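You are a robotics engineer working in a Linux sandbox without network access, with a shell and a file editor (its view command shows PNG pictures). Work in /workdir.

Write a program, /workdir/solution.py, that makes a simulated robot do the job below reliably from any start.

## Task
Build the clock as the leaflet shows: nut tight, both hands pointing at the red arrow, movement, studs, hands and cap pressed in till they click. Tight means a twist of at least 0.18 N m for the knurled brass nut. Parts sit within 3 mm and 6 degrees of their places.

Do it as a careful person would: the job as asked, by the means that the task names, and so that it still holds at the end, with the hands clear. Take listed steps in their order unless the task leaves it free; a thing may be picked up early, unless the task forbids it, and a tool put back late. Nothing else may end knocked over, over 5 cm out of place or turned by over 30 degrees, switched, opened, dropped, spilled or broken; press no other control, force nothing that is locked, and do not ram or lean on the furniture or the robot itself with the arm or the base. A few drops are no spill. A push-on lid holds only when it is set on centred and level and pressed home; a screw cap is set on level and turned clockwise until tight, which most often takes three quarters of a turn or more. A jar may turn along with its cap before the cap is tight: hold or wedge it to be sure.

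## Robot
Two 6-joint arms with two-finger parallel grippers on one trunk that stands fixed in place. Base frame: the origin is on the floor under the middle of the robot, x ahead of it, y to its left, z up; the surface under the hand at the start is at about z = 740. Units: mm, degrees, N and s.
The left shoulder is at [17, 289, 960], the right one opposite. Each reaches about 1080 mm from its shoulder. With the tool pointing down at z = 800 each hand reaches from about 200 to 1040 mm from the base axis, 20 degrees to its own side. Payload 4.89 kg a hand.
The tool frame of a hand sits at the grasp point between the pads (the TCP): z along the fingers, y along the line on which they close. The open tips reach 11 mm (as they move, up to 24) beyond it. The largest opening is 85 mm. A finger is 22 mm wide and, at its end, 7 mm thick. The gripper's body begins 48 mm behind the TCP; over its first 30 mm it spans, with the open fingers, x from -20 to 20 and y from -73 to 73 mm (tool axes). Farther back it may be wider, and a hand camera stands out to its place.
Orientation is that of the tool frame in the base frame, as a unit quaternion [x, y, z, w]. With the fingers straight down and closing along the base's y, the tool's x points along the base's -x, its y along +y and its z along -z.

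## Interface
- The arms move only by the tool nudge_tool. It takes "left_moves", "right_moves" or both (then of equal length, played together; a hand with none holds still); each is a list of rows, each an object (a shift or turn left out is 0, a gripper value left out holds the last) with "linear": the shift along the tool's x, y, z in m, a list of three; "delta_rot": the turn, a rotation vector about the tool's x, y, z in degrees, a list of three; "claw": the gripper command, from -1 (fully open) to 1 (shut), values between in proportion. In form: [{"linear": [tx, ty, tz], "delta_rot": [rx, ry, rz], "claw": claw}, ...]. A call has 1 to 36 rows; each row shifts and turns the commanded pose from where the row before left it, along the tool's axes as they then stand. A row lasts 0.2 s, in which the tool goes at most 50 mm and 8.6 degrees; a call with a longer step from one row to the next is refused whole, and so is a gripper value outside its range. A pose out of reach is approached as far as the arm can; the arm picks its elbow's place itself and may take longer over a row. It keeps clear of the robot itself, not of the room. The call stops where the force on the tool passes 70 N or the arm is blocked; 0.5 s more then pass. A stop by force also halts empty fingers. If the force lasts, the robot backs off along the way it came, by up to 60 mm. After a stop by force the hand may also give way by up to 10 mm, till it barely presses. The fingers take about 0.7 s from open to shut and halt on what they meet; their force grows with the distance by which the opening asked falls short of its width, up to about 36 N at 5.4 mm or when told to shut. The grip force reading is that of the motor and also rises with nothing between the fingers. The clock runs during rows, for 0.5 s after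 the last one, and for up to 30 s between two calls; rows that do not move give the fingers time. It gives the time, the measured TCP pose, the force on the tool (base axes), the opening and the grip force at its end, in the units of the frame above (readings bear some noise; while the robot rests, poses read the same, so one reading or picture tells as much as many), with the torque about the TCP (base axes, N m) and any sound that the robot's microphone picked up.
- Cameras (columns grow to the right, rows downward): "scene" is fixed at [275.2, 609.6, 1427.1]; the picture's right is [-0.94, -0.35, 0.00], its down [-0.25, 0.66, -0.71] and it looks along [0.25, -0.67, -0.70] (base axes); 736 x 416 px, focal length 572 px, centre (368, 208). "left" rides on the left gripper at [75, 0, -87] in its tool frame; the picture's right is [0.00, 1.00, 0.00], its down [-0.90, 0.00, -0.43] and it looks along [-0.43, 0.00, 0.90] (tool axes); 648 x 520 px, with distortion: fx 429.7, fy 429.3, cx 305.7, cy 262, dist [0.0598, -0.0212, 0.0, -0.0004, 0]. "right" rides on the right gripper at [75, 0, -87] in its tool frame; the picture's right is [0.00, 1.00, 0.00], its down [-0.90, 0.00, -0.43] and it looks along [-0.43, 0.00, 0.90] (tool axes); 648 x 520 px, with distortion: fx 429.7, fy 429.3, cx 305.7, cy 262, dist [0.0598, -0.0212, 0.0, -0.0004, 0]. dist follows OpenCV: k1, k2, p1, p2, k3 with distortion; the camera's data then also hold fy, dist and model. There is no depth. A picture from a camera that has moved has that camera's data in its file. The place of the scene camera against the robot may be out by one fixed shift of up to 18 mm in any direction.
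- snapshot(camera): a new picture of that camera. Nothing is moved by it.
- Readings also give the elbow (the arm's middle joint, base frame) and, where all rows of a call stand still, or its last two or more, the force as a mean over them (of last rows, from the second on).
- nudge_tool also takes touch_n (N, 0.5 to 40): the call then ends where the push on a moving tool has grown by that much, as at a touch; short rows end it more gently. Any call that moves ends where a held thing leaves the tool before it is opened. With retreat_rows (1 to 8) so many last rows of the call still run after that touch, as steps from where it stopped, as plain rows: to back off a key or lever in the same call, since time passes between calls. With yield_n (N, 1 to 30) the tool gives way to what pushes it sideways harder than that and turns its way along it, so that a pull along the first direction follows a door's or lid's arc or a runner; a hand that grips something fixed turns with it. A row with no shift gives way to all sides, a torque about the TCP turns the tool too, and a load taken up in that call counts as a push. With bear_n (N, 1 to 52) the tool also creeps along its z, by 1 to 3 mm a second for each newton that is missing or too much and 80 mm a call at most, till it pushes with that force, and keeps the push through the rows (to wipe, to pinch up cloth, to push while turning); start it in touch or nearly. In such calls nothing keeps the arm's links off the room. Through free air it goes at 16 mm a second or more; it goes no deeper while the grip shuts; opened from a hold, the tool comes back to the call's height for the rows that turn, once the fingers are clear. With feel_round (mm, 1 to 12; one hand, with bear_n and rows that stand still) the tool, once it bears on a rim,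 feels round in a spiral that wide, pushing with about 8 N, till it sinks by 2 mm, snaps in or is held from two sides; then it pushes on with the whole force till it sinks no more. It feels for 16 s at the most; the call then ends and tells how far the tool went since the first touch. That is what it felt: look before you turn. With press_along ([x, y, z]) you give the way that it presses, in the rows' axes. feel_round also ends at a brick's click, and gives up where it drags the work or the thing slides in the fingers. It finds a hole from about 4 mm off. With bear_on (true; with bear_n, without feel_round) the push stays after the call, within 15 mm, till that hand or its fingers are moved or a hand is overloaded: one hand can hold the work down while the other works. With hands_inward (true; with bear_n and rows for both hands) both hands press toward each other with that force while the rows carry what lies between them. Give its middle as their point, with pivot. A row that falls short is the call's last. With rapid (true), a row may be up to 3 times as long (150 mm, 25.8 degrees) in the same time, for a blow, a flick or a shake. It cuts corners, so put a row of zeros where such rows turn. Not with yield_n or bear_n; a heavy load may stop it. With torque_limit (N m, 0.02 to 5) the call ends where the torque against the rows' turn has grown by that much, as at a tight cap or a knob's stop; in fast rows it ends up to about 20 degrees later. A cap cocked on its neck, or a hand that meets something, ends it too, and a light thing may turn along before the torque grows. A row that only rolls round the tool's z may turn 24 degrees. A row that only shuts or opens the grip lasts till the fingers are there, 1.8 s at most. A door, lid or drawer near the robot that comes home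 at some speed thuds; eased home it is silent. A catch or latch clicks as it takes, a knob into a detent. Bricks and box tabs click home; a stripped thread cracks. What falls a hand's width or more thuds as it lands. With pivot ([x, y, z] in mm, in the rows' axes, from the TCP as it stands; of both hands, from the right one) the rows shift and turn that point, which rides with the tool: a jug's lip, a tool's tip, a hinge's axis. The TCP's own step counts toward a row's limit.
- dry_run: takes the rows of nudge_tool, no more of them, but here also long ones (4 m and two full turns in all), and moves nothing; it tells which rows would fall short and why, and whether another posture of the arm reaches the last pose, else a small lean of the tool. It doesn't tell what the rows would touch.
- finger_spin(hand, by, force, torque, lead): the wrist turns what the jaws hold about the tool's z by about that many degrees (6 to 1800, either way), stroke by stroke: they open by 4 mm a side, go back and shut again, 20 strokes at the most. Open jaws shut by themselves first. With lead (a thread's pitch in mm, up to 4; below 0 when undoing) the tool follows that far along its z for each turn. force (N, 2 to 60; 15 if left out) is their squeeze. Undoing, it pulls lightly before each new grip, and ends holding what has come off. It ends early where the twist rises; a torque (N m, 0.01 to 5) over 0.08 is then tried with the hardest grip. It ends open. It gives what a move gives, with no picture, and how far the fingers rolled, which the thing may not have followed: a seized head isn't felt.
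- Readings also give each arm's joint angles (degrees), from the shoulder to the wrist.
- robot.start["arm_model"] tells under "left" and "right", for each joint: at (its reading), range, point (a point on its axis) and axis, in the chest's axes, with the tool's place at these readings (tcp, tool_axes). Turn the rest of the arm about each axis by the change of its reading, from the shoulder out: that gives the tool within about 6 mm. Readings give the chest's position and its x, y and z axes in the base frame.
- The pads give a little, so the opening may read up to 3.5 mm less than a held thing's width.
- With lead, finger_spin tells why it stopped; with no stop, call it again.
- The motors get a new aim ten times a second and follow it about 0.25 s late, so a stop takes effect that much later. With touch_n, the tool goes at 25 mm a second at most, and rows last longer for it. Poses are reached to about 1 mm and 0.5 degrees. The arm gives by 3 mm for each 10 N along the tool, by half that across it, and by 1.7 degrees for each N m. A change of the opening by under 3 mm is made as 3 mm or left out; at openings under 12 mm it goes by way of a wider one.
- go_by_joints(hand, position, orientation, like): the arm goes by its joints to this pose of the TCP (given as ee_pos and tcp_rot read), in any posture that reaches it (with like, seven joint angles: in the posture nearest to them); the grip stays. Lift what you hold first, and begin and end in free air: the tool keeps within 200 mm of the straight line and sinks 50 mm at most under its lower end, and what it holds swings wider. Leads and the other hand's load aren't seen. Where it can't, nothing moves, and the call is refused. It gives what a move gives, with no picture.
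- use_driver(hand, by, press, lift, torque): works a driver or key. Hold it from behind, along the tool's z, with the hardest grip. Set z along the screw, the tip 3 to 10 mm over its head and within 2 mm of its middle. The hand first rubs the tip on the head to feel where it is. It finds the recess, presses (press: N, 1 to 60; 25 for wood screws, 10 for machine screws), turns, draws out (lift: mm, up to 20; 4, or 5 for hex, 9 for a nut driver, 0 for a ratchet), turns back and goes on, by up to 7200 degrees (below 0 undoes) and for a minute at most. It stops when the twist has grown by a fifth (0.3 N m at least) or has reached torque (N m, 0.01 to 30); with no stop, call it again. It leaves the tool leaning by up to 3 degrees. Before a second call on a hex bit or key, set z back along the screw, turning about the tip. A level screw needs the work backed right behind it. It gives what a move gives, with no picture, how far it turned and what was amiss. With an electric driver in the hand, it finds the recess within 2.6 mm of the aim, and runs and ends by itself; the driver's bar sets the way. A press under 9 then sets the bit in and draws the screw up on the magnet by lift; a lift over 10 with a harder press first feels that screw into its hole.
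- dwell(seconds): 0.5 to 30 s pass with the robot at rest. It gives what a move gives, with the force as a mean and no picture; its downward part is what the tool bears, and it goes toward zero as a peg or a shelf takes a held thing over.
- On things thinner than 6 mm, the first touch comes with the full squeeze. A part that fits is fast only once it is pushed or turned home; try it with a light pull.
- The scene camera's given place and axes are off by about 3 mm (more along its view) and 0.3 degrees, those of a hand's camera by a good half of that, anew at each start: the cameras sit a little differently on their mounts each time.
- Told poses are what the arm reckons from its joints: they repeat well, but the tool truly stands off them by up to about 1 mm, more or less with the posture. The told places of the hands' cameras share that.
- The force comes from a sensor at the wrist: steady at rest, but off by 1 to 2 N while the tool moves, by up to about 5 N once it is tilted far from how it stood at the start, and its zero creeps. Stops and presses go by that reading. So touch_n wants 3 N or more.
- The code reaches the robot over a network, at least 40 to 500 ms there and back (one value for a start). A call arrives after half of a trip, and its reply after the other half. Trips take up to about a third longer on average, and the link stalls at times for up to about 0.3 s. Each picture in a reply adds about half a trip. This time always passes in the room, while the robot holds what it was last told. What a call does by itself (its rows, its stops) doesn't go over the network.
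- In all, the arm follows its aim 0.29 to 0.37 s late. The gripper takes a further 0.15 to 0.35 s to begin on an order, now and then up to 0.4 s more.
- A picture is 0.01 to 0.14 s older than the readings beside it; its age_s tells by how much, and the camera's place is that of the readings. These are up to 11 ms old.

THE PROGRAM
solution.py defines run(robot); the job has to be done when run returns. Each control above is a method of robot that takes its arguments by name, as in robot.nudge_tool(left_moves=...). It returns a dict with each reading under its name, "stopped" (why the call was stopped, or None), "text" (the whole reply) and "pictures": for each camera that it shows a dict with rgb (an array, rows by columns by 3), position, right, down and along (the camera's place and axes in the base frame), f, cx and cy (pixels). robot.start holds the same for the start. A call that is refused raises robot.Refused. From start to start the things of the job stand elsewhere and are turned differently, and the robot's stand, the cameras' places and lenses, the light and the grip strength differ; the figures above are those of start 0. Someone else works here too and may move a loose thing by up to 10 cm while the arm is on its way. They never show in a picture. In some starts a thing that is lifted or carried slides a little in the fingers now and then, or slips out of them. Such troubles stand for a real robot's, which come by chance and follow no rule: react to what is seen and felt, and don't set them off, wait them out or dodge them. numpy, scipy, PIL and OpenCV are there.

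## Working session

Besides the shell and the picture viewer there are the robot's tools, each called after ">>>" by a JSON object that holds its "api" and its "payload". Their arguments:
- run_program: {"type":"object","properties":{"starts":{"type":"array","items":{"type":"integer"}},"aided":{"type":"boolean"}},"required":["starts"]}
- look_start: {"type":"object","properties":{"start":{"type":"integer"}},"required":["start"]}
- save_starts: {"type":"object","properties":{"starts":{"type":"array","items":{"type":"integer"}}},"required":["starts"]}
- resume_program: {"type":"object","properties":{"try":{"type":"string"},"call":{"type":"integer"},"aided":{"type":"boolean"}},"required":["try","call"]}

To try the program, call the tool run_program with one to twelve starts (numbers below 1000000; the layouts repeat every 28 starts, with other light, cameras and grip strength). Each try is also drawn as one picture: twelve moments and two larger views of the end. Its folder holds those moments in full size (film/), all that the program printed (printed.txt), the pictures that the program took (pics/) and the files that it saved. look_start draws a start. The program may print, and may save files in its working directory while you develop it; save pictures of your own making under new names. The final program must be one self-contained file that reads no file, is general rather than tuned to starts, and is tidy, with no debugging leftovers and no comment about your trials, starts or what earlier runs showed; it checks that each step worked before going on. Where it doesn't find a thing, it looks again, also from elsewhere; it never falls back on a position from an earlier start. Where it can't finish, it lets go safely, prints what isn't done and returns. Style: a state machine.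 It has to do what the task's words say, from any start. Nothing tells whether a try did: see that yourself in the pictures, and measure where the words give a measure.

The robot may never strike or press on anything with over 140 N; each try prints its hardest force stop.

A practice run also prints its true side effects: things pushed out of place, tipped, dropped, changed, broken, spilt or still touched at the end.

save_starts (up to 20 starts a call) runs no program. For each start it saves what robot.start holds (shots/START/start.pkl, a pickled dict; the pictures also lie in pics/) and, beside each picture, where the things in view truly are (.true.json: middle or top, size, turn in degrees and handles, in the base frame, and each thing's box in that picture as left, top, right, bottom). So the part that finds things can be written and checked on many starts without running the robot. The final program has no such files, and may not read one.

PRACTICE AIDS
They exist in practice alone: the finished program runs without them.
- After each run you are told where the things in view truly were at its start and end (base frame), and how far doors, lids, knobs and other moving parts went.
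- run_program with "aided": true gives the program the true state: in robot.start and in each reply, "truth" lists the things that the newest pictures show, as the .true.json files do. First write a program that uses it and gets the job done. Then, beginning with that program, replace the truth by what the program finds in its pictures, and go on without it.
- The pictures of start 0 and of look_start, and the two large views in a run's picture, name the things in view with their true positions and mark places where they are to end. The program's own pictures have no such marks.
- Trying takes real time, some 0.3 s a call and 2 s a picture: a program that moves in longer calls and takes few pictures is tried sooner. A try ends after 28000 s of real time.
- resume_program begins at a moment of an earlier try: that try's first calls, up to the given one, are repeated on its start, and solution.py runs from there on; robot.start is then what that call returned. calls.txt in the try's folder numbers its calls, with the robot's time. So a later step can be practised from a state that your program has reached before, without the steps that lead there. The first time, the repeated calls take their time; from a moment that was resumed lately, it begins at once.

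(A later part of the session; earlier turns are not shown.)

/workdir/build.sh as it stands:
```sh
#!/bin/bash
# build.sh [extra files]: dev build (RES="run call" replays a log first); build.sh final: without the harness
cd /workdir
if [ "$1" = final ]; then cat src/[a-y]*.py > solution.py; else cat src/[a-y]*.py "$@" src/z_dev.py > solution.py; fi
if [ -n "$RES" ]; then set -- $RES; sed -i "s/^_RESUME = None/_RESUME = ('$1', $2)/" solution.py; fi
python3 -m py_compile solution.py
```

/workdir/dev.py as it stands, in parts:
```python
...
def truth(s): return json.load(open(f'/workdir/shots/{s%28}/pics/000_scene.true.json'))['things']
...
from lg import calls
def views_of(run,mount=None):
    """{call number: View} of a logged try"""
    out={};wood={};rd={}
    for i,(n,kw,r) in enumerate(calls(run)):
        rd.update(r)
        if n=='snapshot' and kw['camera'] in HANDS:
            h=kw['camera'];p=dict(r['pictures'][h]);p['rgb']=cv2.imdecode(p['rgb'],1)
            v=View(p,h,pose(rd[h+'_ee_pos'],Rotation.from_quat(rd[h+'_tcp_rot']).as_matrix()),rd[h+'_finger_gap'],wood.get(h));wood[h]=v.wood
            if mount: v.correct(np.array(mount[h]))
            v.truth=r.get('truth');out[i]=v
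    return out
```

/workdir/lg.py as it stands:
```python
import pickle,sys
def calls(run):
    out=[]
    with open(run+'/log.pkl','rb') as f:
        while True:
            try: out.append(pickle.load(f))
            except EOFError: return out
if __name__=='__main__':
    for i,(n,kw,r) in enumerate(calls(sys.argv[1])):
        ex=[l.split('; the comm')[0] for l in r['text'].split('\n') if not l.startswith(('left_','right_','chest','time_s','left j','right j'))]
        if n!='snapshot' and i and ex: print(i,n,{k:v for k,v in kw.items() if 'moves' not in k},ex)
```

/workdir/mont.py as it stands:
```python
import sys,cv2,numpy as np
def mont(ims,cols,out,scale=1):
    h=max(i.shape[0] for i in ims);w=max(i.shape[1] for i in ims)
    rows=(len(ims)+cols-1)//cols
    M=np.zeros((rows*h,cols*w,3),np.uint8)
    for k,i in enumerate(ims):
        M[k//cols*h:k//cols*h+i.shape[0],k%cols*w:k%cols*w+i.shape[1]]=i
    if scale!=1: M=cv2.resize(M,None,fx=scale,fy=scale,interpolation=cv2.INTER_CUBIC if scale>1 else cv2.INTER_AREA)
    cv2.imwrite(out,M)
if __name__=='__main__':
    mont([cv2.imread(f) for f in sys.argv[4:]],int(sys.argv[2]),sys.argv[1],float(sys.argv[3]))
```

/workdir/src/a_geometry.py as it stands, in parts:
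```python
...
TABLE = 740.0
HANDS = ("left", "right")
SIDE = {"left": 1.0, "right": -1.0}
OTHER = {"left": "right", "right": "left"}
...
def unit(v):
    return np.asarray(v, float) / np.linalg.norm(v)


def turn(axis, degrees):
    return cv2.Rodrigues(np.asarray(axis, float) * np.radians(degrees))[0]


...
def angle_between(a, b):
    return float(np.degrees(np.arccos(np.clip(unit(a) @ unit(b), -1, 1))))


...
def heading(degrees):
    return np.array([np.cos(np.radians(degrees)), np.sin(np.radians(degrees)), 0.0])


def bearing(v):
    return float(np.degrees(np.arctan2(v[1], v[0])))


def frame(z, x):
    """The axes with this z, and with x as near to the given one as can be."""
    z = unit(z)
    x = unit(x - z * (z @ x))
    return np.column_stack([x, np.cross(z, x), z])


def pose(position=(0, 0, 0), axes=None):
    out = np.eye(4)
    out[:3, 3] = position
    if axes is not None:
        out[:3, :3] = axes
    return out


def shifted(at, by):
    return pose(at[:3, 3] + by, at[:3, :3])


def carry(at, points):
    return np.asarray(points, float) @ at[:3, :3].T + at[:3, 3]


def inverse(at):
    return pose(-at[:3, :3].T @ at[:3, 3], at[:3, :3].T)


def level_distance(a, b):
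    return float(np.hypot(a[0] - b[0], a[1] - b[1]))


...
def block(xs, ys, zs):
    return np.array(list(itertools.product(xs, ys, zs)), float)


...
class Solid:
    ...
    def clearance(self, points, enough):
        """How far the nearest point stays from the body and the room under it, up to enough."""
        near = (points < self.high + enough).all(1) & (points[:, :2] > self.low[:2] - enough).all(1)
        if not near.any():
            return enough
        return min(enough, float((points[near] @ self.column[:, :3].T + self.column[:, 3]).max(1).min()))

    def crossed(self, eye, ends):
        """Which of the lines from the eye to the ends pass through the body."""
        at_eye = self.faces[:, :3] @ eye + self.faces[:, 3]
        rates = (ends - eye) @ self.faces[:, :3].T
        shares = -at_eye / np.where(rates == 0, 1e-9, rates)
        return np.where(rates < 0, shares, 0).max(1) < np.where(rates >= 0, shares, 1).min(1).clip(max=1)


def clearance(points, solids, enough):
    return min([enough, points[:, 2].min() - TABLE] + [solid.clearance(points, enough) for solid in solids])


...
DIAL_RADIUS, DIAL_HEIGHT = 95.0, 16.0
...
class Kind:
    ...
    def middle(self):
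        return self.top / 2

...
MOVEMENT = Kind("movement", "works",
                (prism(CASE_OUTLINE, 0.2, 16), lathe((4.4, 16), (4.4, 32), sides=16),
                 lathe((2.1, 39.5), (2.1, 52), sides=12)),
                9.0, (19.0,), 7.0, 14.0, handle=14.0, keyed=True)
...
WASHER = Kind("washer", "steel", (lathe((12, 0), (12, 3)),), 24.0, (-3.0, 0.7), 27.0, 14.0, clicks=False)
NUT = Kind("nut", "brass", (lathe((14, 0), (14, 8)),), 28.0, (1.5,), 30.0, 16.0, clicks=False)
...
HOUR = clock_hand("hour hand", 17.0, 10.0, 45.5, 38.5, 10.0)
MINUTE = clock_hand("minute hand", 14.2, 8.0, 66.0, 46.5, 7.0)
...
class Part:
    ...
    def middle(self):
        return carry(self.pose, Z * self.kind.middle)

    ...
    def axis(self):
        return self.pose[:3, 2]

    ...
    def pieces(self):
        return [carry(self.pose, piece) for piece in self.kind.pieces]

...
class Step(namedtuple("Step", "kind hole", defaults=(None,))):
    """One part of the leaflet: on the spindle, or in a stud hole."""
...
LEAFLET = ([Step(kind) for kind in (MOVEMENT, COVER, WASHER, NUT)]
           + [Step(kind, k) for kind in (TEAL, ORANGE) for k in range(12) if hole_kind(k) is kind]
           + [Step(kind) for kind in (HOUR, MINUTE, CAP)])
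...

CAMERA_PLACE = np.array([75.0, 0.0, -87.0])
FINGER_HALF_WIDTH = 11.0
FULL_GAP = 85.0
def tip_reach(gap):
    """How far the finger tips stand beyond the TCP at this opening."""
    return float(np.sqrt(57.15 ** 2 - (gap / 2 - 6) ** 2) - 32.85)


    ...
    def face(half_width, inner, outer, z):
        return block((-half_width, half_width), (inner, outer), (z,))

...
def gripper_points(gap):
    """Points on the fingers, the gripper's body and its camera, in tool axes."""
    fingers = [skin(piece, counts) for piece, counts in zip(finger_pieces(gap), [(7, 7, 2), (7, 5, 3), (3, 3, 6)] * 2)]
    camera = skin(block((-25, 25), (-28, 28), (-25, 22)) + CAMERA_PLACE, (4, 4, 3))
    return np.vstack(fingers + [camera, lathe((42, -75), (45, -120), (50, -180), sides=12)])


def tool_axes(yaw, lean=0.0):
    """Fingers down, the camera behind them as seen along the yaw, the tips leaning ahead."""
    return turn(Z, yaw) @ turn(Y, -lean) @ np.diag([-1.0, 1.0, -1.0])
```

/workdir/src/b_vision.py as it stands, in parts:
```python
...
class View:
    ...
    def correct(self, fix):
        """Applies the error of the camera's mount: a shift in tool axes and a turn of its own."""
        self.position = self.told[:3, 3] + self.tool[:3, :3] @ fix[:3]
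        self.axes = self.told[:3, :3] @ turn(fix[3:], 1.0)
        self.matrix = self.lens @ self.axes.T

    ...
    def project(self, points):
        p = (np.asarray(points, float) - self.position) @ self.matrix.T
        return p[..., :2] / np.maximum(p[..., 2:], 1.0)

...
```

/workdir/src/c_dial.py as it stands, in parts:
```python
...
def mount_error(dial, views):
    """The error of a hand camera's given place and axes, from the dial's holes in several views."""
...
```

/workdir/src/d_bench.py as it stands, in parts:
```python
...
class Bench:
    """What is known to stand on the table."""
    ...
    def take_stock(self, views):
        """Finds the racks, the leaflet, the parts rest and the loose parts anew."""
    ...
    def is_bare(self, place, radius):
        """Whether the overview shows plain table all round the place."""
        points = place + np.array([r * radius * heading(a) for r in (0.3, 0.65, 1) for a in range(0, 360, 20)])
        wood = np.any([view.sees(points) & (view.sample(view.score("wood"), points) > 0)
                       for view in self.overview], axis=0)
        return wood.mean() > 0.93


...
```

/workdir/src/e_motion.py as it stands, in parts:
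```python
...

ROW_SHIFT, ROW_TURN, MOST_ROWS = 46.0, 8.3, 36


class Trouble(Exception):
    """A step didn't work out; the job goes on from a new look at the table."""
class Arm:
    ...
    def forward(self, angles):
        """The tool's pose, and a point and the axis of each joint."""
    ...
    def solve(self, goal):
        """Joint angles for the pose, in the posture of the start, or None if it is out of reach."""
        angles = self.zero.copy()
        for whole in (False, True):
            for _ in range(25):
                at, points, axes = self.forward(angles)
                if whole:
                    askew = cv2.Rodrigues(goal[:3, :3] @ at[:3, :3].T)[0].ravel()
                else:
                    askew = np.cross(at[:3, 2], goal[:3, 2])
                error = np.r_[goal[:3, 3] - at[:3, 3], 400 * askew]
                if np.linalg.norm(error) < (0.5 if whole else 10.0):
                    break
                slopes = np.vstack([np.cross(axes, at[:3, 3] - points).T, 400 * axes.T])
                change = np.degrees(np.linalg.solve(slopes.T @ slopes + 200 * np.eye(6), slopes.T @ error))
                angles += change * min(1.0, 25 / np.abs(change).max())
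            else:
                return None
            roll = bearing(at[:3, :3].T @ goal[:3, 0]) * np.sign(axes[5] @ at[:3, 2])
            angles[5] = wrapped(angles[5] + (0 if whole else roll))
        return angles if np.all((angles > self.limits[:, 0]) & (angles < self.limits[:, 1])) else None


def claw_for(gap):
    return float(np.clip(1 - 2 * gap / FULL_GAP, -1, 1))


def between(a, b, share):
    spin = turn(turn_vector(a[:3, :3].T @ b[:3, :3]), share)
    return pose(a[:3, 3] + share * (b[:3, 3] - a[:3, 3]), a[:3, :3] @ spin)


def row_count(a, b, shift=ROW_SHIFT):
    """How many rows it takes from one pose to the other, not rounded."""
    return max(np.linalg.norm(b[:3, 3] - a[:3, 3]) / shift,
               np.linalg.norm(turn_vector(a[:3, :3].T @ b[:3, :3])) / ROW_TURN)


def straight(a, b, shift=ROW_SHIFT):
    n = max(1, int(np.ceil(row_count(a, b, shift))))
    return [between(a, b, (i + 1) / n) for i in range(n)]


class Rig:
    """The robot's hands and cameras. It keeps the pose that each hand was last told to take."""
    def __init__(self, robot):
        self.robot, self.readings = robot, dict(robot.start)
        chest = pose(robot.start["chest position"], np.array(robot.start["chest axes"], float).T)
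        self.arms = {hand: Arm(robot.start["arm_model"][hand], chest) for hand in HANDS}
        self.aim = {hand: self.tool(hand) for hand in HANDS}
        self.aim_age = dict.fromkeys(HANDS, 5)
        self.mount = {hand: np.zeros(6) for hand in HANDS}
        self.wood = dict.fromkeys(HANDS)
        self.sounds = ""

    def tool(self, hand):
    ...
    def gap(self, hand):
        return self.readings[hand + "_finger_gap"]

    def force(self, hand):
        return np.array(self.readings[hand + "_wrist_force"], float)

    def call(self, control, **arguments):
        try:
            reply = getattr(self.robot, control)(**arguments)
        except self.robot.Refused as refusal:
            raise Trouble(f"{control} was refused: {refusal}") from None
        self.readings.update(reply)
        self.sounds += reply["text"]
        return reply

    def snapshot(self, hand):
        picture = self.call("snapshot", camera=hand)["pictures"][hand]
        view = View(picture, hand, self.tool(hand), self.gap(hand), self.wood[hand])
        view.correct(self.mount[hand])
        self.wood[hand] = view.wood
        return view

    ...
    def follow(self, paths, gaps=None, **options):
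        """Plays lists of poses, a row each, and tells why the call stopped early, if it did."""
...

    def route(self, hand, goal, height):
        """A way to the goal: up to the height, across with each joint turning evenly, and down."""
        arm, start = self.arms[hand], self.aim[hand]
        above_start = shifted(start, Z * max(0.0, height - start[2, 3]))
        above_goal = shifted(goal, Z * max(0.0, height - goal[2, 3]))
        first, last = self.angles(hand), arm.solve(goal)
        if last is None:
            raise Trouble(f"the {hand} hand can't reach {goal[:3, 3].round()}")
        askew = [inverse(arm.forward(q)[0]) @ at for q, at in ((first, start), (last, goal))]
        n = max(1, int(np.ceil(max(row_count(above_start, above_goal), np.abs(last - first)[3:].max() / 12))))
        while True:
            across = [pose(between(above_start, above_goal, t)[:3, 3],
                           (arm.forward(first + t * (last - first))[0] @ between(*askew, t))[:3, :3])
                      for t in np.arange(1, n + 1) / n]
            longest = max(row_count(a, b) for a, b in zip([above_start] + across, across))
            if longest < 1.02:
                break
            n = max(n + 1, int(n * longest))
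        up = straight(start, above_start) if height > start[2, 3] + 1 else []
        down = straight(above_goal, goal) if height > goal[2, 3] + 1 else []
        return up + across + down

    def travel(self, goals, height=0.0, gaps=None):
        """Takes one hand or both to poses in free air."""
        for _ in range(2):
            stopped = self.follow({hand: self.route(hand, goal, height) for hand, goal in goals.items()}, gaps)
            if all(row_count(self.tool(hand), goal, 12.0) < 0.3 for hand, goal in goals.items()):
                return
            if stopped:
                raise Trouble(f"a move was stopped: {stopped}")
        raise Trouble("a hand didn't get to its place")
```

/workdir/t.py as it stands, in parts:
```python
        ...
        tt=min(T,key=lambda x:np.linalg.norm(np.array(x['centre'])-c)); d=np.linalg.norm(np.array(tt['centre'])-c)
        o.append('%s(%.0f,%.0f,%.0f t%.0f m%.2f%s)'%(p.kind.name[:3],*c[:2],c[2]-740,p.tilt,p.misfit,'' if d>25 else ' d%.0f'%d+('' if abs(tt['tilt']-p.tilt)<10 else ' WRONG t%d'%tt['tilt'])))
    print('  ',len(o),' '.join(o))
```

```bash
cd /workdir && python3 - <<'E'
p='/workdir/src/e_motion.py'; s=open(p).read()
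old=s[s.index('    def route(self'):]
new='''    def route(self, hand, goal, height):
        """A way to the goal in three legs: up to the height, across with the wrist turning evenly, and down."""
        arm, start = self.arms[hand], self.aim[hand]
        above_start = shifted(start, Z * max(0.0, height - start[2, 3]))
        above_goal = shifted(goal, Z * max(0.0, height - goal[2, 3]))
        first, last = self.angles(hand), arm.solve(goal)
        if last is None:
            raise Trouble(f"the {hand} hand can't reach {goal[:3, 3].round()}")
        askew = [inverse(arm.forward(q)[0]) @ at for q, at in ((first, start), (last, goal))]
        n = max(1, int(np.ceil(max(row_count(above_start, above_goal), np.abs(last - first)[3:].max() / 12))))
        while True:
            across = [pose(between(above_start, above_goal, t)[:3, 3],
                           (arm.forward(first + t * (last - first))[0] @ between(*askew, t))[:3, :3])
                      for t in np.arange(1, n + 1) / n]
            longest = max(row_count(a, b) for a, b in zip([above_start] + across, across))
            if longest < 1.02:
                break
            n = max(n + 1, int(n * longest))
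        up = straight(start, above_start) + [above_start] if height > start[2, 3] + 1 else []
        down = [above_goal] + straight(above_goal, goal) if height > goal[2, 3] + 1 else []
        return up, across, down

    def safe_route(self, hand, goal, solids, load):
        """The lowest way to the goal on which the gripper and its load keep off the solids."""
        points = np.vstack([gripper_points(round(self.gap(hand))), load])
        far = level_distance(self.aim[hand][:3, 3], goal[:3, 3]) > 130
        for height in range(TRAVEL_HEIGHT if far else TRAVEL_HEIGHT - 50, 1060, 25):
            up, across, down = self.route(hand, goal, height)
            start = up[-1] if up else self.aim[hand]
            swept = [between(a, b, share) for a, b in zip([start] + across, across) for share in (0.33, 0.67, 1)]
            if all(clearance(carry(at, points), solids, 12.0) > 11 for at in swept):
                break
        return up + across + down

    def travel(self, goals, solids=(), loads=None, gaps=None):
        """Takes one hand or both to poses in free air. Loads are points in tool axes."""
        for _ in range(2):
            stopped = self.follow({hand: self.safe_route(hand, goal, solids, (loads or {}).get(hand, [0 * Z]))
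                                   for hand, goal in goals.items()}, gaps)
            if all(row_count(self.tool(hand), goal, 12.0) < 0.3 for hand, goal in goals.items()):
                return
            if stopped:
                raise Trouble(f"a move was stopped: {stopped.split(';')[0]}")
        raise Trouble("a hand didn't get to its place")
'''
s=s.replace(old,new)
s=s.replace("ROW_SHIFT, ROW_TURN, MOST_ROWS = 46.0, 8.3, 36\n","ROW_SHIFT, ROW_TURN, ROW_ROLL, MOST_ROWS = 46.0, 8.3, 23.5, 36\nTRAVEL_HEIGHT = 850\n")
s=s.replace('''        return angles if np.all((angles > self.limits[:, 0]) & (angles < self.limits[:, 1])) else None
''','''        return angles if np.all((angles > self.limits[:, 0]) & (angles < self.limits[:, 1])) else None

    def reaches(self, *goals):
        return all(self.solve(goal) is not None for goal in goals)

    def outward(self, place):
        """The bearing of a place from the arm's base."""
        return bearing(place - self.points[0])
''')
s=s.replace('''        self.sounds += reply["text"]
''','''        self.clicks += any(line.startswith("heard") and "snap" in line for line in reply["text"].splitlines())
''').replace('''        self.sounds = ""
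''','''        self.clicks = 0
''')
s=s.replace('''    def force(self, hand):
        return np.array(self.readings[hand + "_wrist_force"], float)
''','''    def twist(self, hand):
        """The torque on the tool about the vertical."""
        return self.readings[hand + "_torque"][2]
''')
open(p,'w').write(s)
E
cat > src/f_plans.py <<'E'


# ---------------------------------------------------------------- grasps and other plans

PITCHES = (0, 10, -10, 20, -20)
HOVER, STAND_OFF = 32.0, 45.0


class Use(Enum):
    SET_IN = auto()
    PASS_ON = auto()
    SET_ASIDE = auto()


@dataclass
class Grasp:
    use: Use
    tool: np.ndarray
    width: float
    cost: float
    opening: float = 0.0


def tool_at(tips, approach, closing, width):
    """The tool's pose when its finger tips hold this width on either side of a point."""
    return pose(tips - approach * tip_reach(width), np.column_stack([np.cross(closing, approach), closing, approach]))


def tool_on_top(part, closing, pitch, level, width, corner=7.0):
    """The tool along the part's axis, or pitched with the tips' low corner so far beside it, down to a level."""
    approach = turn(closing, pitch) @ -part.axis
    across = np.cross(closing, approach)
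    low = -np.sign(across @ part.axis) * across if pitch else 0 * X
    tips = carry(part.pose, level * Z) + corner * (low - (low @ part.axis) * part.axis) - FINGER_HALF_WIDTH * low
    return tool_at(tips, approach, closing, width)


def closings(part):
    """The level lines on which the fingers may close on a part."""
    if part.kind in (HOUR, MINUTE):
        return [part.pose[:3, 1], -part.pose[:3, 1]]
    if 15 < part.tilt < 165:
        return [sign * unit(np.cross(part.axis, Z)) for sign in (1, -1)]
    return list(carry(pose(axes=part.pose[:3, :3]), [heading(a) for a in range(0, 360, 15)]))


def span(points, line):
    """The middle and the width of the points along a line."""
    along = points @ line
    return (along.max() + along.min()) / 2, along.max() - along.min()


def setting_grasps(part):
    """Grasps from the part's top, with which it can go straight into the clock."""
    kind = part.kind
    pitches = (0,) if kind in (WASHER, NUT) else PITCHES if part.tilt < 15 else PITCHES + (30, -30)
    for closing, pitch, (rank, level) in itertools.product(closings(part), pitches, enumerate(kind.tips)):
        tool = tool_on_top(part, closing, pitch, level, kind.width)
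        if angle_between(tool[:3, 2], -Z) < 34:
            for offset in (0,) if pitch else (0, 4, -4):
                cost = 0.3 * abs(pitch) + 0.6 * abs(offset) + 8 * rank
                yield Grasp(Use.SET_IN, tool @ pose(offset * X), kind.width, cost)


def passing_grasps(part):
    """Grasps by the foot of a part that lies or stands on its head, which leave its top to the other hand."""
    kind = part.kind
    if kind.handle is None:
        return
    if abs(part.tilt - 90) < 15:
        closing = unit(np.cross(Z, part.axis))
        approach = np.cross(closing, part.axis)
        width = kind.pin or span(part.pieces[0], closing)[1]
        depth = part.middle[2] - part.points[:, 2].min() - 1.5
        for share in (1.0, 0.7):
            tips = carry(part.pose, (kind.handle - FINGER_HALF_WIDTH) * Z) + share * depth * approach
            yield Grasp(Use.PASS_ON, tool_at(tips, approach, closing, width), width, 18 - 3 * share)
    elif part.tilt > 165:
        width = kind.pin or kind.width
        for closing, offset in itertools.product(closings(part), (0, 5, -5)):
            tool = tool_at(carry(part.pose, kind.handle * Z), part.axis, closing, width)
            yield Grasp(Use.PASS_ON, tool @ pose(offset * X), width, 15 + 0.4 * abs(offset))


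def shifting_grasps(part):
    """Grasps from straight above, good only for putting the part down elsewhere."""
    lines = [(unit(closing * (1, 1, 0)), part.pieces[0]) for closing in closings(part)]
    if abs(part.tilt - 90) < 15 and part.kind is not MOVEMENT:
        lines += [(sign * unit(part.axis * (1, 1, 0)), part.points) for sign in (1, -1)]
    for (closing, points), offset, rise in itertools.product(lines, (0, 4, -4, 8, -8), (1.5, 4.0)):
        centre, width = span(points, closing)
        tips = part.middle + closing * (centre - part.middle @ closing)
        tips[2] = part.pieces[0][:, 2].min() + rise
        if tips[2] < part.middle[2] - 1:
            tool = tool_at(tips, -Z, closing, width) @ pose(offset * X)
            yield Grasp(Use.SET_ASIDE, tool, width, 40 + 0.5 * abs(offset) + rise + 2 * (len(points) > len(part.pieces[0])))


def room(tool, gaps, solids):
    """The least room beside the fingers at these openings, or -1 if they touch something."""
    points = carry(tool, np.vstack([gripper_points(round(gap)) for gap in gaps]))
    return clearance(points + 5 * Z, solids, 5.0) if clearance(points, solids, 1.0) > 0.45 else -1.0


def held_by(tool, part):
    """The part in tool axes, as the pads centre and square it."""
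    held = Part(part.kind, inverse(tool) @ part.pose)
    if abs(held.axis[1]) > 0.5:
        return held
    axes = frame(held.axis * (1, 0, 1), held.pose[:3, 0])
    return Part(part.kind, pose(held.middle * (1, 0, 1) - axes[:, 2] * part.kind.middle, axes))


class Planner:
    """Works out poses for the hands from what is known of the table."""

    def __init__(self, rig, bench):
        self.rig, self.bench = rig, bench

    def awkwardness(self, hand, tool):
        """Grows with the wrist's turn from where it is and from the middle of its range."""
        outward = heading(self.rig.arms[hand].outward(tool[:3, 3]))
        return (angle_between(tool[:3, 0], self.rig.aim[hand][:3, 0]) + angle_between(tool[:3, 0], -outward)) / 120

    def best(self, hand, options, rise):
        """Of (cost, tool) options, the cheapest that the hand reaches, there and so much higher."""
        for _, tool in sorted(options, key=lambda option: option[0] + self.awkwardness(hand, option[1])):
            if self.rig.arms[hand].reaches(tool, shifted(tool, rise * Z)):
                return tool
        return None

    def viewpoint(self, hand, point, slant, height, without=()):
        """A pose from which the camera looks down on the point at this slant, with little in between."""
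        solids, options = self.bench.solids(without), []
        near = point + block((-6, 6), (-6, 6), (-4, 2))
        for yaw in range(0, 360, 20):
            eye = point + height * (Z - np.tan(np.radians(slant)) * heading(yaw))
            tool = pose(eye - tool_axes(yaw) @ CAMERA_PLACE, tool_axes(yaw))
            if clearance(carry(tool, gripper_points(FULL_GAP)), solids, 15.0) >= 15:
                hidden = np.any([solid.crossed(eye, near) for solid in solids
                                 if solid.clearance(near, 50.0) < 50] + [near[:, 0] < 0], axis=0)
                options.append((5 * hidden.mean(), tool))
        return self.best(hand, options, 20.0)

    def seat(self, hand, step, held, gaps=()):
        """The tool's pose with the held part in its seat; with gaps, one that leaves the fingers room."""
        solids, options = self.bench.solids() if gaps else [], []
        for spin in (0,) if step.kind.keyed else range(0, 360, 15):
            tool = step.seat(self.bench.dial) @ pose(axes=turn(Z, spin)) @ inverse(held.pose)
            spare = clearance(carry(shifted(tool, 8 * Z), gripper_points(round(max(gaps)))), solids, 7.0) if gaps else 7
            options.append((7 - spare, tool))
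        return self.best(hand, options, 65.0)

    def taking(self, hand, step, part, giver):
        """How the hand takes a part by its top from the giver's tool, so that it can set it in."""
        kind, across = part.kind, unit(np.cross(part.axis, giver[:3, 1]))
        for pitch in PITCHES:
            options = []
            for roll in (0, 180) + ((25, -25, 155, -155) if kind.keyed else ()):
                tool = tool_on_top(part, turn(part.axis, roll) @ across, pitch,
                                   max(kind.tips[0], kind.handle + 3.5), kind.width)
                angles = self.rig.arms[hand].solve(tool)
                if angles is not None and self.rig.arms[hand].reaches(shifted(tool, STAND_OFF * part.axis)):
                    options.append((abs(angles[5]) + 60 * bool(roll % 180), tool))
            for _, tool in sorted(options, key=lambda option: option[0]):
                if self.seat(hand, step, held_by(tool, part)) is not None:
                    return tool
        return None

    def meeting(self, hand, step, held):
        """The poses of the giving and the taking tool: in a V for a lying part, else face to face."""
        side = SIDE[hand]
        if abs(held.axis[2]) < 0.5:
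            place, axes = np.array([520.0, 0.0, 860.0]), frame(-side * Y - Z, side * Y - Z)
        else:
            place, axes = np.array([520.0, -40 * side, 915.0]), frame(heading(-40 * side) - 0.18 * Z, Z)
        giver = pose(place - axes @ held.middle, axes)
        taker = self.taking(OTHER[hand], step, Part(held.kind, giver @ held.pose), giver)
        return None if taker is None else (giver, taker)

    def grasp(self, hand, step, part, without=()):
        """The best grasp on a loose part for this step; with no step, one for setting it aside."""
        solids = [solid for solid in self.bench.solids([part, *without]) if solid.clearance(part.points, 140.0) < 140]
        grasps = list(shifting_grasps(part))
        if step is not None:
            grasps += list(setting_grasps(part)) + list(passing_grasps(part))
        for grasp in grasps:
            grasp.cost += self.awkwardness(hand, grasp.tool)
        best, leads_on = None, {}
        for grasp in sorted(grasps, key=lambda grasp: grasp.cost):
            if best is not None and grasp.cost >= best.cost:
                break
            widest = max(grasp.width, part.kind.width - 5 if grasp.use is Use.PASS_ON and part.tilt < 165 else 0)
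            spare, margin = max((min(room(grasp.tool, (widest + 2 * margin, grasp.width), solids), margin), margin)
                                for margin in (5.0, 3.5, 2.0))
            grasp.opening = widest + 2 * margin
            grasp.cost += 0.3 * (5 - spare) ** 2 + 30 * max(0.0, 1.5 - spare)
            if spare < 0.5 or best is not None and grasp.cost >= best.cost:
                continue
            held = held_by(grasp.tool, part)
            key = (grasp.use, *held.pose[:3, (0, 2) if part.kind.keyed else (2,)].round(2).ravel())
            if leads_on.get(key, True) and self.rig.arms[hand].reaches(grasp.tool, shifted(grasp.tool, 60 * Z)):
                if key not in leads_on and grasp.use is not Use.SET_ASIDE:
                    follow_up = self.seat if grasp.use is Use.SET_IN else self.meeting
                    leads_on[key] = follow_up(hand, step, held) is not None
                if leads_on.get(key, True):
                    best = grasp
        return best

    def free_spot(self, hand, held):
        """The tool's pose that sets the held part on bare table, clear of all else and in reach of both hands."""
        solids, start = self.bench.solids(), self.rig.aim[hand][:3, 3]
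        places = sorted(block(range(400, 801, 20), range(-340, 341, 20), (TABLE,)),
                        key=lambda place: level_distance(place, start) + 0.5 * level_distance(place, (560, 0)))
        for spare, place in itertools.product((45.0, 28.0), places):
            radius = held.kind.size + spare
            if all(solid.clearance(place[None], radius) >= radius for solid in solids) and self.bench.is_bare(place, radius):
                options, outward = [], heading(self.rig.arms[hand].outward(place))
                for yaw in range(0, 360, 15):
                    axes = tool_axes(yaw)
                    part = Part(held.kind, pose(axes=axes) @ held.pose)
                    lowest = min(part.points[:, 2].min(), -tip_reach(self.rig.gap(hand)))
                    way = 1 if part.tilt > 75 else -1
                    options.append((-4 * way * part.axis @ outward,
                                    pose(place - part.middle * (1, 1, 0) - lowest * Z, axes)))
                tool = self.best(hand, options, 60.0)
                if tool is not None:
                    return tool
        raise Trouble("there is no free spot on the table")
E
cat > src/g_job.py <<'E'


# ---------------------------------------------------------------- the job

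PARK = {hand: pose((430.0, SIDE[hand] * 430.0, 1000.0), tool_axes(0)) for hand in HANDS}
THREAD_PITCH, TIGHT, AIMED_TWIST = 1.5, 0.18, 0.28
TRIES_PER_STEP = 8


class State(Enum):
    SURVEY = auto()
    CALIBRATE = auto()
    CHOOSE = auto()
    LOOK = auto()
    PICK = auto()
    HAND_OVER = auto()
    SET_ASIDE = auto()
    SET_IN = auto()
    TIGHTEN = auto()
    PRESS = auto()
    CHECK = auto()
    INSPECT = auto()
    RECOVER = auto()
    FINISH = auto()
    DONE = auto()


class Job:
    """The state machine. Each state has a method of its name, which returns the next state."""

    def __init__(self, robot):
        self.rig, self.bench = Rig(robot), Bench()
        self.planner = Planner(self.rig, self.bench)
        self.uncalibrated = list(HANDS)
        self.views = []
        self.tries = dict.fromkeys(LEAFLET + [None], 0)
        self.hand = HANDS[0]
        self.part, self.grasp = None, None
        self.held, self.held_width = None, 0.0
        self.pressed = False

    def run(self):
        state = State.SURVEY
        while state is not State.DONE:
            try:
                state = getattr(self, state.name.lower())()
            except Trouble as trouble:
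                print(f"{self.step or 'inspection'}: {trouble}")
                self.tries[self.step] += 1
                state = State.RECOVER if self.tries[self.step] < TRIES_PER_STEP else State.FINISH

    @property
    def step(self):
        return next((step for step in LEAFLET if step not in self.bench.done), None)

    def survey(self):
        """Both hands look over their halves of the table, from other places after each failure."""
        beside = (230.0, 150.0, 340.0)[max(0, self.tries[self.step] - 1) % 3]
        self.views = []
        for x, lean in ((410.0, -12.0), (550.0, -12.0), (690.0, -5.0)):
            axes = tool_axes(0, lean)
            self.go({hand: pose((x, SIDE[hand] * beside, 1130.0) - axes @ CAMERA_PLACE, axes) for hand in HANDS},
                    dict.fromkeys(HANDS, FULL_GAP))
            self.views += [self.rig.snapshot(hand) for hand in HANDS]
        self.go({"right": pose((590.0, 0.0, 1040.0), tool_axes(0, -12))})
        self.views.append(self.rig.snapshot("right"))
        self.find_dial(self.views)
        if self.uncalibrated:
            return State.CALIBRATE
        self.bench.take_stock(self.views)
        return State.CHOOSE

    def calibrate(self):
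        """Measures how each hand's camera sits on its mount, from the dial's holes."""
        top = carry(self.bench.dial, DIAL_HEIGHT * Z)
        while self.uncalibrated:
            hand, views = self.uncalibrated[-1], []
            outward = self.rig.arms[hand].outward(top) / 2
            for yaw, lean, distance in ((-45, 0, 250), (0, 18, 230), (45, 0, 250)):
                axes = tool_axes(outward + yaw, lean)
                self.go({hand: pose(top - axes @ (distance * CAMERA_AXIS + CAMERA_PLACE), axes)})
                views.append(self.rig.snapshot(hand))
            self.find_dial(views)
            fix = mount_error(self.bench.dial, views)
            if fix is None:
                raise Trouble(f"the {hand} camera doesn't show the dial's holes well")
            self.rig.mount[self.uncalibrated.pop()] = fix
            self.views += views
        for view in self.views:
            view.correct(self.rig.mount[view.hand])
        self.find_dial(self.views[-6:])
        self.bench.take_stock(self.views)
        return State.CHOOSE

    # ------------------------------------------------------------ shared moves

    def go(self, goals, gaps=None):
        """Takes hands to poses through free air; a hand without one gets out of the way."""
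        solids = [] if self.bench.dial is None else self.bench.solids()
        loads = {self.hand: self.held.points} if self.held else {}
        idle = {hand: PARK[hand] for hand in HANDS
                if hand not in goals and row_count(self.rig.aim[hand], PARK[hand]) > 0.5}
        self.rig.travel({**goals, **idle}, solids, loads, gaps)

    def find_dial(self, views):
        known = self.bench.dial
        dial = find_dial(views, self.bench.filled, bearing(known[:3, 0]) if Step(HOUR) in self.bench.done else None)
        if dial is None:
            raise Trouble("the dial isn't in sight")
        self.bench.dial = dial


def run(robot):
    Job(robot).run()
E
sed -i 's/^CAMERA_PLACE = np.array(\[75.0, 0.0, -87.0\])/CAMERA_PLACE, CAMERA_AXIS = np.array([75.0, 0.0, -87.0]), unit([-0.43, 0.0, 0.9])/' src/a_geometry.py
cat > exp/s1.py <<'E'


Bench.take_stock=lambda self,views: None
def _choose(self):
    _pickle.dump(self.rig.mount,open('mount.pkl','wb')); print(self.rig.mount,self.bench.dial[:3,3]); return State.DONE
Job.choose=_choose
Job.recover=lambda self: State.DONE
E
./build.sh exp/s1.py
```

```text
(no output)
```

>>> {"api": "run_program", "payload": {"starts": [0,16,23,27], "aided": true}}

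```text
start 0: the program ran to its end; ended at 34 s after 23 calls; force stops 0; side effects: none; picture: runs/022_start0/film.png
truly, at the start (base frame, mm): marbled clock dial middle [656.0, -22.0, 748.0], turned 179.0 degrees; yellow centre cover middle [690.0, 269.0, 745.0], turned 112.0 degrees; steel washer middle [709.0, -291.0, 758.0], turned -80.0 degrees; small orange stud middle [473.0, 234.0, 748.0], turned -94.0 degrees; large teal stud middle [454.0, 76.0, 750.0], turned -92.0 degrees; small orange stud middle [496.0, 138.0, 748.0], turned 57.0 degrees; small orange stud middle [558.0, 288.0, 748.0], turned 142.0 degrees; small orange stud middle [625.0, 186.0, 748.0], turned 29.0 degrees; large teal stud middle [583.0, 138.0, 760.0], turned -90.0 degrees; small orange stud middle [436.0, -141.0, 750.0], turned 143.0 degrees; small orange stud middle [541.0, -220.0, 760.0], turned -90.0 degrees; large teal stud middle [488.0, -285.0, 750.0], turned 53.0 degrees; large teal stud middle [583.0, -178.0, 760.0], turned -90.0 degrees; small orange stud middle [583.0, -220.0, 760.0], turned -90.0 degrees; small orange stud middle [616.0, -259.0, 748.0], turned -166.0 degrees; clock movement middle [723.0, 139.0, 758.0], turned -15.0 degrees
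truly, at the end (base frame, mm): marbled clock dial middle [656.0, -22.0, 748.0], turned 179.0 degrees; yellow centre cover middle [690.0, 269.0, 745.0], turned 112.0 degrees; steel washer middle [709.0, -291.0, 758.0], turned -80.0 degrees; small orange stud middle [473.0, 234.0, 748.0], turned -94.0 degrees; large teal stud middle [454.0, 76.0, 750.0], turned -92.0 degrees; small orange stud middle [496.0, 138.0, 748.0], turned 57.0 degrees; small orange stud middle [558.0, 288.0, 748.0], turned 142.0 degrees; small orange stud middle [625.0, 186.0, 748.0], turned 29.0 degrees; large teal stud middle [583.0, 138.0, 760.0], turned -90.0 degrees; small orange stud middle [436.0, -141.0, 750.0], turned 143.0 degrees; small orange stud middle [541.0, -220.0, 760.0], turned -90.0 degrees; large teal stud middle [488.0, -285.0, 750.0], turned 53.0 degrees; large teal stud middle [583.0, -178.0, 760.0], turned -90.0 degrees; small orange stud middle [583.0, -220.0, 760.0], turned -90.0 degrees; small orange stud middle [616.0, -259.0, 748.0], turned -166.0 degrees; clock movement middle [723.0, 139.0, 758.0], turned -15.0 degrees
real time 51 s, cpu 5 s

start 16: the program ran to its end; ended at 32 s after 23 calls; force stops 0; side effects: none; picture: runs/022_start16/film.png
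truly, at the start (base frame, mm): marbled clock dial middle [834.0, -37.0, 748.0], turned -96.0 degrees; yellow centre cover middle [837.0, 180.0, 745.0], turned 30.0 degrees; steel washer middle [856.0, -288.0, 758.0], turned -90.0 degrees; small orange stud middle [603.0, 217.0, 748.0], turned -151.0 degrees; large teal stud middle [606.0, 171.0, 750.0], turned -115.0 degrees; small orange stud middle [645.0, 28.0, 748.0], turned -56.0 degrees; small orange stud middle [715.0, 272.0, 760.0], turned -66.0 degrees; small orange stud middle [732.0, 233.0, 760.0], turned -66.0 degrees; large teal stud middle [749.0, 195.0, 760.0], turned -66.0 degrees; small orange stud middle [637.0, -128.0, 748.0], turned -38.0 degrees; small orange stud middle [609.0, -235.0, 748.0], turned 25.0 degrees; large teal stud middle [656.0, -251.0, 750.0], turned 89.0 degrees; large teal stud middle [737.0, -181.0, 760.0], turned -91.0 degrees; small orange stud middle [737.0, -223.0, 760.0], turned -91.0 degrees; small orange stud middle [690.0, -362.0, 750.0], turned -73.0 degrees; clock movement middle [733.0, 107.0, 766.0], turned -71.0 degrees
truly, at the end (base frame, mm): marbled clock dial middle [834.0, -37.0, 748.0], turned -96.0 degrees; yellow centre cover middle [837.0, 180.0, 745.0], turned 30.0 degrees; steel washer middle [856.0, -288.0, 758.0], turned -90.0 degrees; small orange stud middle [603.0, 217.0, 748.0], turned -151.0 degrees; large teal stud middle [606.0, 171.0, 750.0], turned -115.0 degrees; small orange stud middle [645.0, 28.0, 748.0], turned -56.0 degrees; small orange stud middle [715.0, 272.0, 760.0], turned -66.0 degrees; small orange stud middle [732.0, 233.0, 760.0], turned -66.0 degrees; large teal stud middle [749.0, 195.0, 760.0], turned -66.0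 degrees; small orange stud middle [637.0, -128.0, 748.0], turned -38.0 degrees; large teal stud middle [737.0, -181.0, 760.0], turned -91.0 degrees; small orange stud middle [690.0, -362.0, 750.0], turned -73.0 degrees; clock movement middle [733.0, 107.0, 766.0], turned -71.0 degrees; knurled brass nut middle [656.0, -365.0, 744.0], turned 10.0 degrees; short hour hand middle [848.0, -186.0, 759.0], turned -90.0 degrees; long minute hand middle [858.0, -231.0, 759.0], turned -90.0 degrees
real time 50 s, cpu 5 s

start 23: the program ran to its end; ended at 32 s after 23 calls; force stops 0; side effects: none; picture: runs/022_start23/film.png
truly, at the start (base frame, mm): marbled clock dial middle [471.0, 45.0, 748.0], turned -6.0 degrees; yellow centre cover middle [708.0, 292.0, 745.0], turned -177.0 degrees; steel washer middle [741.0, -205.0, 758.0], turned -88.0 degrees; small orange stud middle [530.0, 302.0, 748.0], turned -167.0 degrees; large teal stud middle [552.0, 250.0, 750.0], turned 104.0 degrees; small orange stud middle [506.0, 211.0, 748.0], turned -47.0 degrees; small orange stud middle [638.0, 333.0, 748.0], turned 95.0 degrees; small orange stud middle [673.0, 233.0, 748.0], turned -6.0 degrees; large teal stud middle [633.0, 188.0, 760.0], turned -90.0 degrees; small orange stud middle [514.0, -122.0, 748.0], turned -89.0 degrees; small orange stud middle [547.0, -153.0, 750.0], turned 56.0 degrees; large teal stud middle [462.0, -168.0, 750.0], turned 161.0 degrees; large teal stud middle [634.0, -137.0, 760.0], turned -90.0 degrees; small orange stud middle [634.0, -179.0, 760.0], turned -90.0 degrees; small orange stud middle [666.0, -225.0, 750.0], turned 127.0 degrees; clock movement middle [780.0, 47.0, 758.0], turned 64.0 degrees
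truly, at the end (base frame, mm): marbled clock dial middle [471.0, 45.0, 748.0], turned -6.0 degrees; yellow centre cover middle [708.0, 292.0, 745.0], turned -177.0 degrees; steel washer middle [741.0, -205.0, 758.0], turned -88.0 degrees; small orange stud middle [530.0, 302.0, 748.0], turned -167.0 degrees; large teal stud middle [552.0, 250.0, 750.0], turned 104.0 degrees; small orange stud middle [638.0, 333.0, 748.0], turned 95.0 degrees; small orange stud middle [673.0, 233.0, 748.0], turned -6.0 degrees; large teal stud middle [633.0, 188.0, 760.0], turned -90.0 degrees; small orange stud middle [514.0, -122.0, 748.0], turned -89.0 degrees; small orange stud middle [547.0, -153.0, 750.0], turned 56.0 degrees; large teal stud middle [462.0, -168.0, 750.0], turned 161.0 degrees; large teal stud middle [634.0, -137.0, 760.0], turned -90.0 degrees; small orange stud middle [634.0, -179.0, 760.0], turned -90.0 degrees; small orange stud middle [666.0, -225.0, 750.0], turned 127.0 degrees; clock movement middle [780.0, 47.0, 758.0], turned 64.0 degrees; knurled brass nut middle [497.0, -215.0, 744.0], turned -81.0 degrees
real time 49 s, cpu 5 s

start 27: the program ran to its end; ended at 25 s after 23 calls; force stops 0; side effects: none; picture: runs/022_start27/film.png
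truly, at the start (base frame, mm): marbled clock dial middle [816.0, -75.0, 748.0], turned 92.0 degrees; yellow centre cover middle [839.0, 243.0, 745.0], turned -139.0 degrees; steel washer middle [849.0, -321.0, 758.0], turned -88.0 degrees; small orange stud middle [650.0, 235.0, 748.0], turned 162.0 degrees; large teal stud middle [686.0, 168.0, 760.0], turned -84.0 degrees; small orange stud middle [644.0, -2.0, 748.0], turned 83.0 degrees; small orange stud middle [724.0, 213.0, 760.0], turned -84.0 degrees; small orange stud middle [728.0, 172.0, 760.0], turned -84.0 degrees; large teal stud middle [621.0, -45.0, 750.0], turned 44.0 degrees; small orange stud middle [600.0, -210.0, 748.0], turned 97.0 degrees; small orange stud middle [645.0, -249.0, 748.0], turned 11.0 degrees; large teal stud middle [569.0, -333.0, 750.0], turned 163.0 degrees; large teal stud middle [741.0, -227.0, 760.0], turned -92.0 degrees; small orange stud middle [740.0, -269.0, 760.0], turned -92.0 degrees; small orange stud middle [700.0, -348.0, 750.0], turned 167.0 degrees; clock movement middle [856.0, 96.0, 758.0], turned 157.0 degrees
truly, at the end (base frame, mm): marbled clock dial middle [816.0, -75.0, 748.0], turned 92.0 degrees; yellow centre cover middle [839.0, 243.0, 745.0], turned -139.0 degrees; steel washer middle [849.0, -321.0, 758.0], turned -88.0 degrees; small orange stud middle [650.0, 235.0, 748.0], turned 162.0 degrees; large teal stud middle [686.0, 168.0, 760.0], turned -84.0 degrees; small orange stud middle [644.0, -2.0, 748.0], turned 83.0 degrees; small orange stud middle [724.0, 213.0, 760.0], turned -84.0 degrees; small orange stud middle [728.0, 172.0, 760.0], turned -84.0 degrees; large teal stud middle [621.0, -45.0, 750.0], turned 44.0 degrees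; small orange stud middle [600.0, -210.0, 748.0], turned 97.0 degrees; small orange stud middle [645.0, -249.0, 748.0], turned 11.0 degrees; large teal stud middle [569.0, -333.0, 750.0], turned 163.0 degrees; large teal stud middle [741.0, -227.0, 760.0], turned -92.0 degrees; small orange stud middle [740.0, -269.0, 760.0], turned -92.0 degrees; small orange stud middle [700.0, -348.0, 750.0], turned 167.0 degrees; clock movement middle [856.0, 96.0, 758.0], turned 157.0 degrees
real time 43 s, cpu 5 s
```

```bash
cd /workdir && cat runs/022_*/notes.txt && cat > sv.py <<'E'
from dev import *
import os
def load(run,n=23):
    mount=pickle.load(open(run+'/mount.pkl','rb'))
    return [v for i,v in views_of(run,mount,n).items()][:13]
def report(b,s):
    T=truth(s); o=[]
    for p in b.loose:
        c=(p.points.min(0)+p.points.max(0))/2
        tt=min(T,key=lambda x:np.linalg.norm(np.array(x['centre'])-c)); d=np.linalg.norm(np.array(tt['centre'])-c)
        o.append('%s(%.0f,%.0f,%.0f t%.0f m%.2f%s)'%(p.kind.name[:3],*c[:2],c[2]-740,p.tilt,p.misfit,'' if d>25 else ' d%.0f'%d+('' if abs(tt['tilt']-p.tilt)<10 else ' WRONG t%d'%tt['tilt'])))
    return o
def draw(b,vs,name):
    ims=[]
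    for v in vs:
        im=np.uint8(v.rgb)[:,:,::-1].copy()
        for sol in b.solids():
            if ((sol.points-v.position)@v.axes[:,2]).min()>20: cv2.polylines(im,[cv2.convexHull(np.int32(v.project(sol.points)))],True,(255,0,0),1)
        ims.append(im)
    mont(ims,3,name,0.8)
if __name__=='__main__':
  for run in sys.argv[1:]:
    s=int(run.split('start')[1]); vs=load('runs/'+run)
    t=time.time()
    b=Bench(); b.dial=find_dial(vs[-6:]); b.take_stock(vs)
    print('start',s,'t %.1f'%(time.time()-t),'racks',[(r[:2,3].round().tolist(),round(bearing(r[:3,0]))) for r in b.racks],'rest',None if b.rest is None else b.rest[:2,3].round(),'leaf',[w.points[:2,:2].round().tolist() for w in b.leaflets])
    o=report(b,s); print('  ',len(o),' '.join(o))
  draw(b,vs[:6],'v/m.png')
E
python3 - <<'E'
p='/workdir/dev.py'; s=open(p).read()
s=s.replace("def views_of(run,mount=None):","def views_of(run,mount=None,upto=10**9,first=0):").replace("        rd.update(r)\n","        rd.update(r)\n        if i>upto: break\n")
s=s.replace("if n=='snapshot' and kw['camera'] in HANDS:","if n=='snapshot' and kw['camera'] in HANDS and (i>=first or kw['camera'] not in wood):")
open(p,'w').write(s)
E
python3 sv.py 022_start16
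```

```text
[23] {'left': array([-0.74, -1.42,  0.67,  0.12,  0.22, -0.12]), 'right': array([-0.06,  0.65, -4.15,  0.09,  0.37, -0.23])} [656.18 -22.17 739.78]
[23] {'left': array([ 0.2 ,  3.37, -4.17,  0.  , -0.06,  0.15]), 'right': array([-2.13, -0.11, -0.34,  0.04, -0.01, -0.07])} [833.57 -36.96 739.67]
[23] {'left': array([-0.82, -1.04,  1.8 ,  0.2 ,  0.12,  0.04]), 'right': array([-1.32,  0.13,  0.48,  0.19, -0.07,  0.12])} [470.93  45.43 738.54]
[23] {'left': array([-0.  ,  0.33, -1.18, -0.1 , -0.07, -0.13]), 'right': array([-1.15,  0.66,  0.41,  0.17, -0.06,  0.33])} [815.62 -74.96 739.55]
start 16 t 56.5 racks [([711.0, 224.0], 114), ([714.0, -222.0], 89)] rest None leaf [[[977.0, -234.0], [978.0, 15.0]], [[978.0, 54.0], [978.0, 120.0]]]
   53 ora(731,232,20 t0 m0.04 d1) ora(715,271,19 t0 m0.05 d1) ora(736,-222,20 t0 m0.05 d1) ora(689,-361,10 t180 m0.06 d1) cov(837,179,5 t0 m0.06 d1) ora(646,27,8 t92 m0.08 d1) ora(609,-233,8 t92 m0.10 d2) ora(637,-129,8 t92 m0.11 d1) was(855,-288,19 t0 m0.11 d1) ora(601,218,8 t92 m0.11 d2) cap(607,-370,6 t0 m0.14) tea(748,194,19 t0 m0.19 d1) hou(847,-186,19 t6 m0.20) hou(849,-231,20 t0 m0.21) nut(656,-365,3 t0 m0.21) nut(846,553,4 t0 m0.22) tea(605,170,10 t0 m0.22 d1) mov(822,547,18 t90 m0.22) tea(656,-250,11 t92 m0.24 d1) hou(989,567,4 t0 m0.25) nut(824,172,4 t0 m0.25 d15) tea(737,-180,20 t0 m0.27 d1) min(724,431,3 t0 m0.27) hou(723,419,20 t0 m0.27) hou(763,531,4 t0 m0.29) min(818,430,27 t0 m0.31) was(982,-210,2 t0 m0.31) nut(844,167,13 t15 m0.31 d16 WRONG t0) min(758,-40,3 t0 m0.34) min(991,-145,19 t0 m0.35) min(757,-58,3 t0 m0.35) min(727,115,10 t0 m0.35 d19) was(986,-0,2 t0 m0.36) mov(731,106,26 t0 m0.36 d2) min(1015,74,4 t0 m0.36) min(733,125,4 t0 m0.37) was(984,83,1 t0 m0.38) mov(772,540,26 t0 m0.38) min(721,122,11 t0 m0.39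 d25) was(734,112,16 t0 m0.39 d11) min(1008,50,3 t0 m0.39) min(997,66,4 t0 m0.40) min(714,132,4 t0 m0.40) was(984,-170,2 t0 m0.40) min(719,145,4 t0 m0.40) was(1020,29,2 t0 m0.41) was(983,-114,1 t0 m0.42) was(983,127,2 t0 m0.42) nut(847,177,14 t0 m0.42 d14) hou(727,113,4 t0 m0.42 d24) min(842,-219,27 t0 m0.44) hou(1003,17,20 t0 m0.45) hou(732,101,4 t0 m0.45 d23)
```

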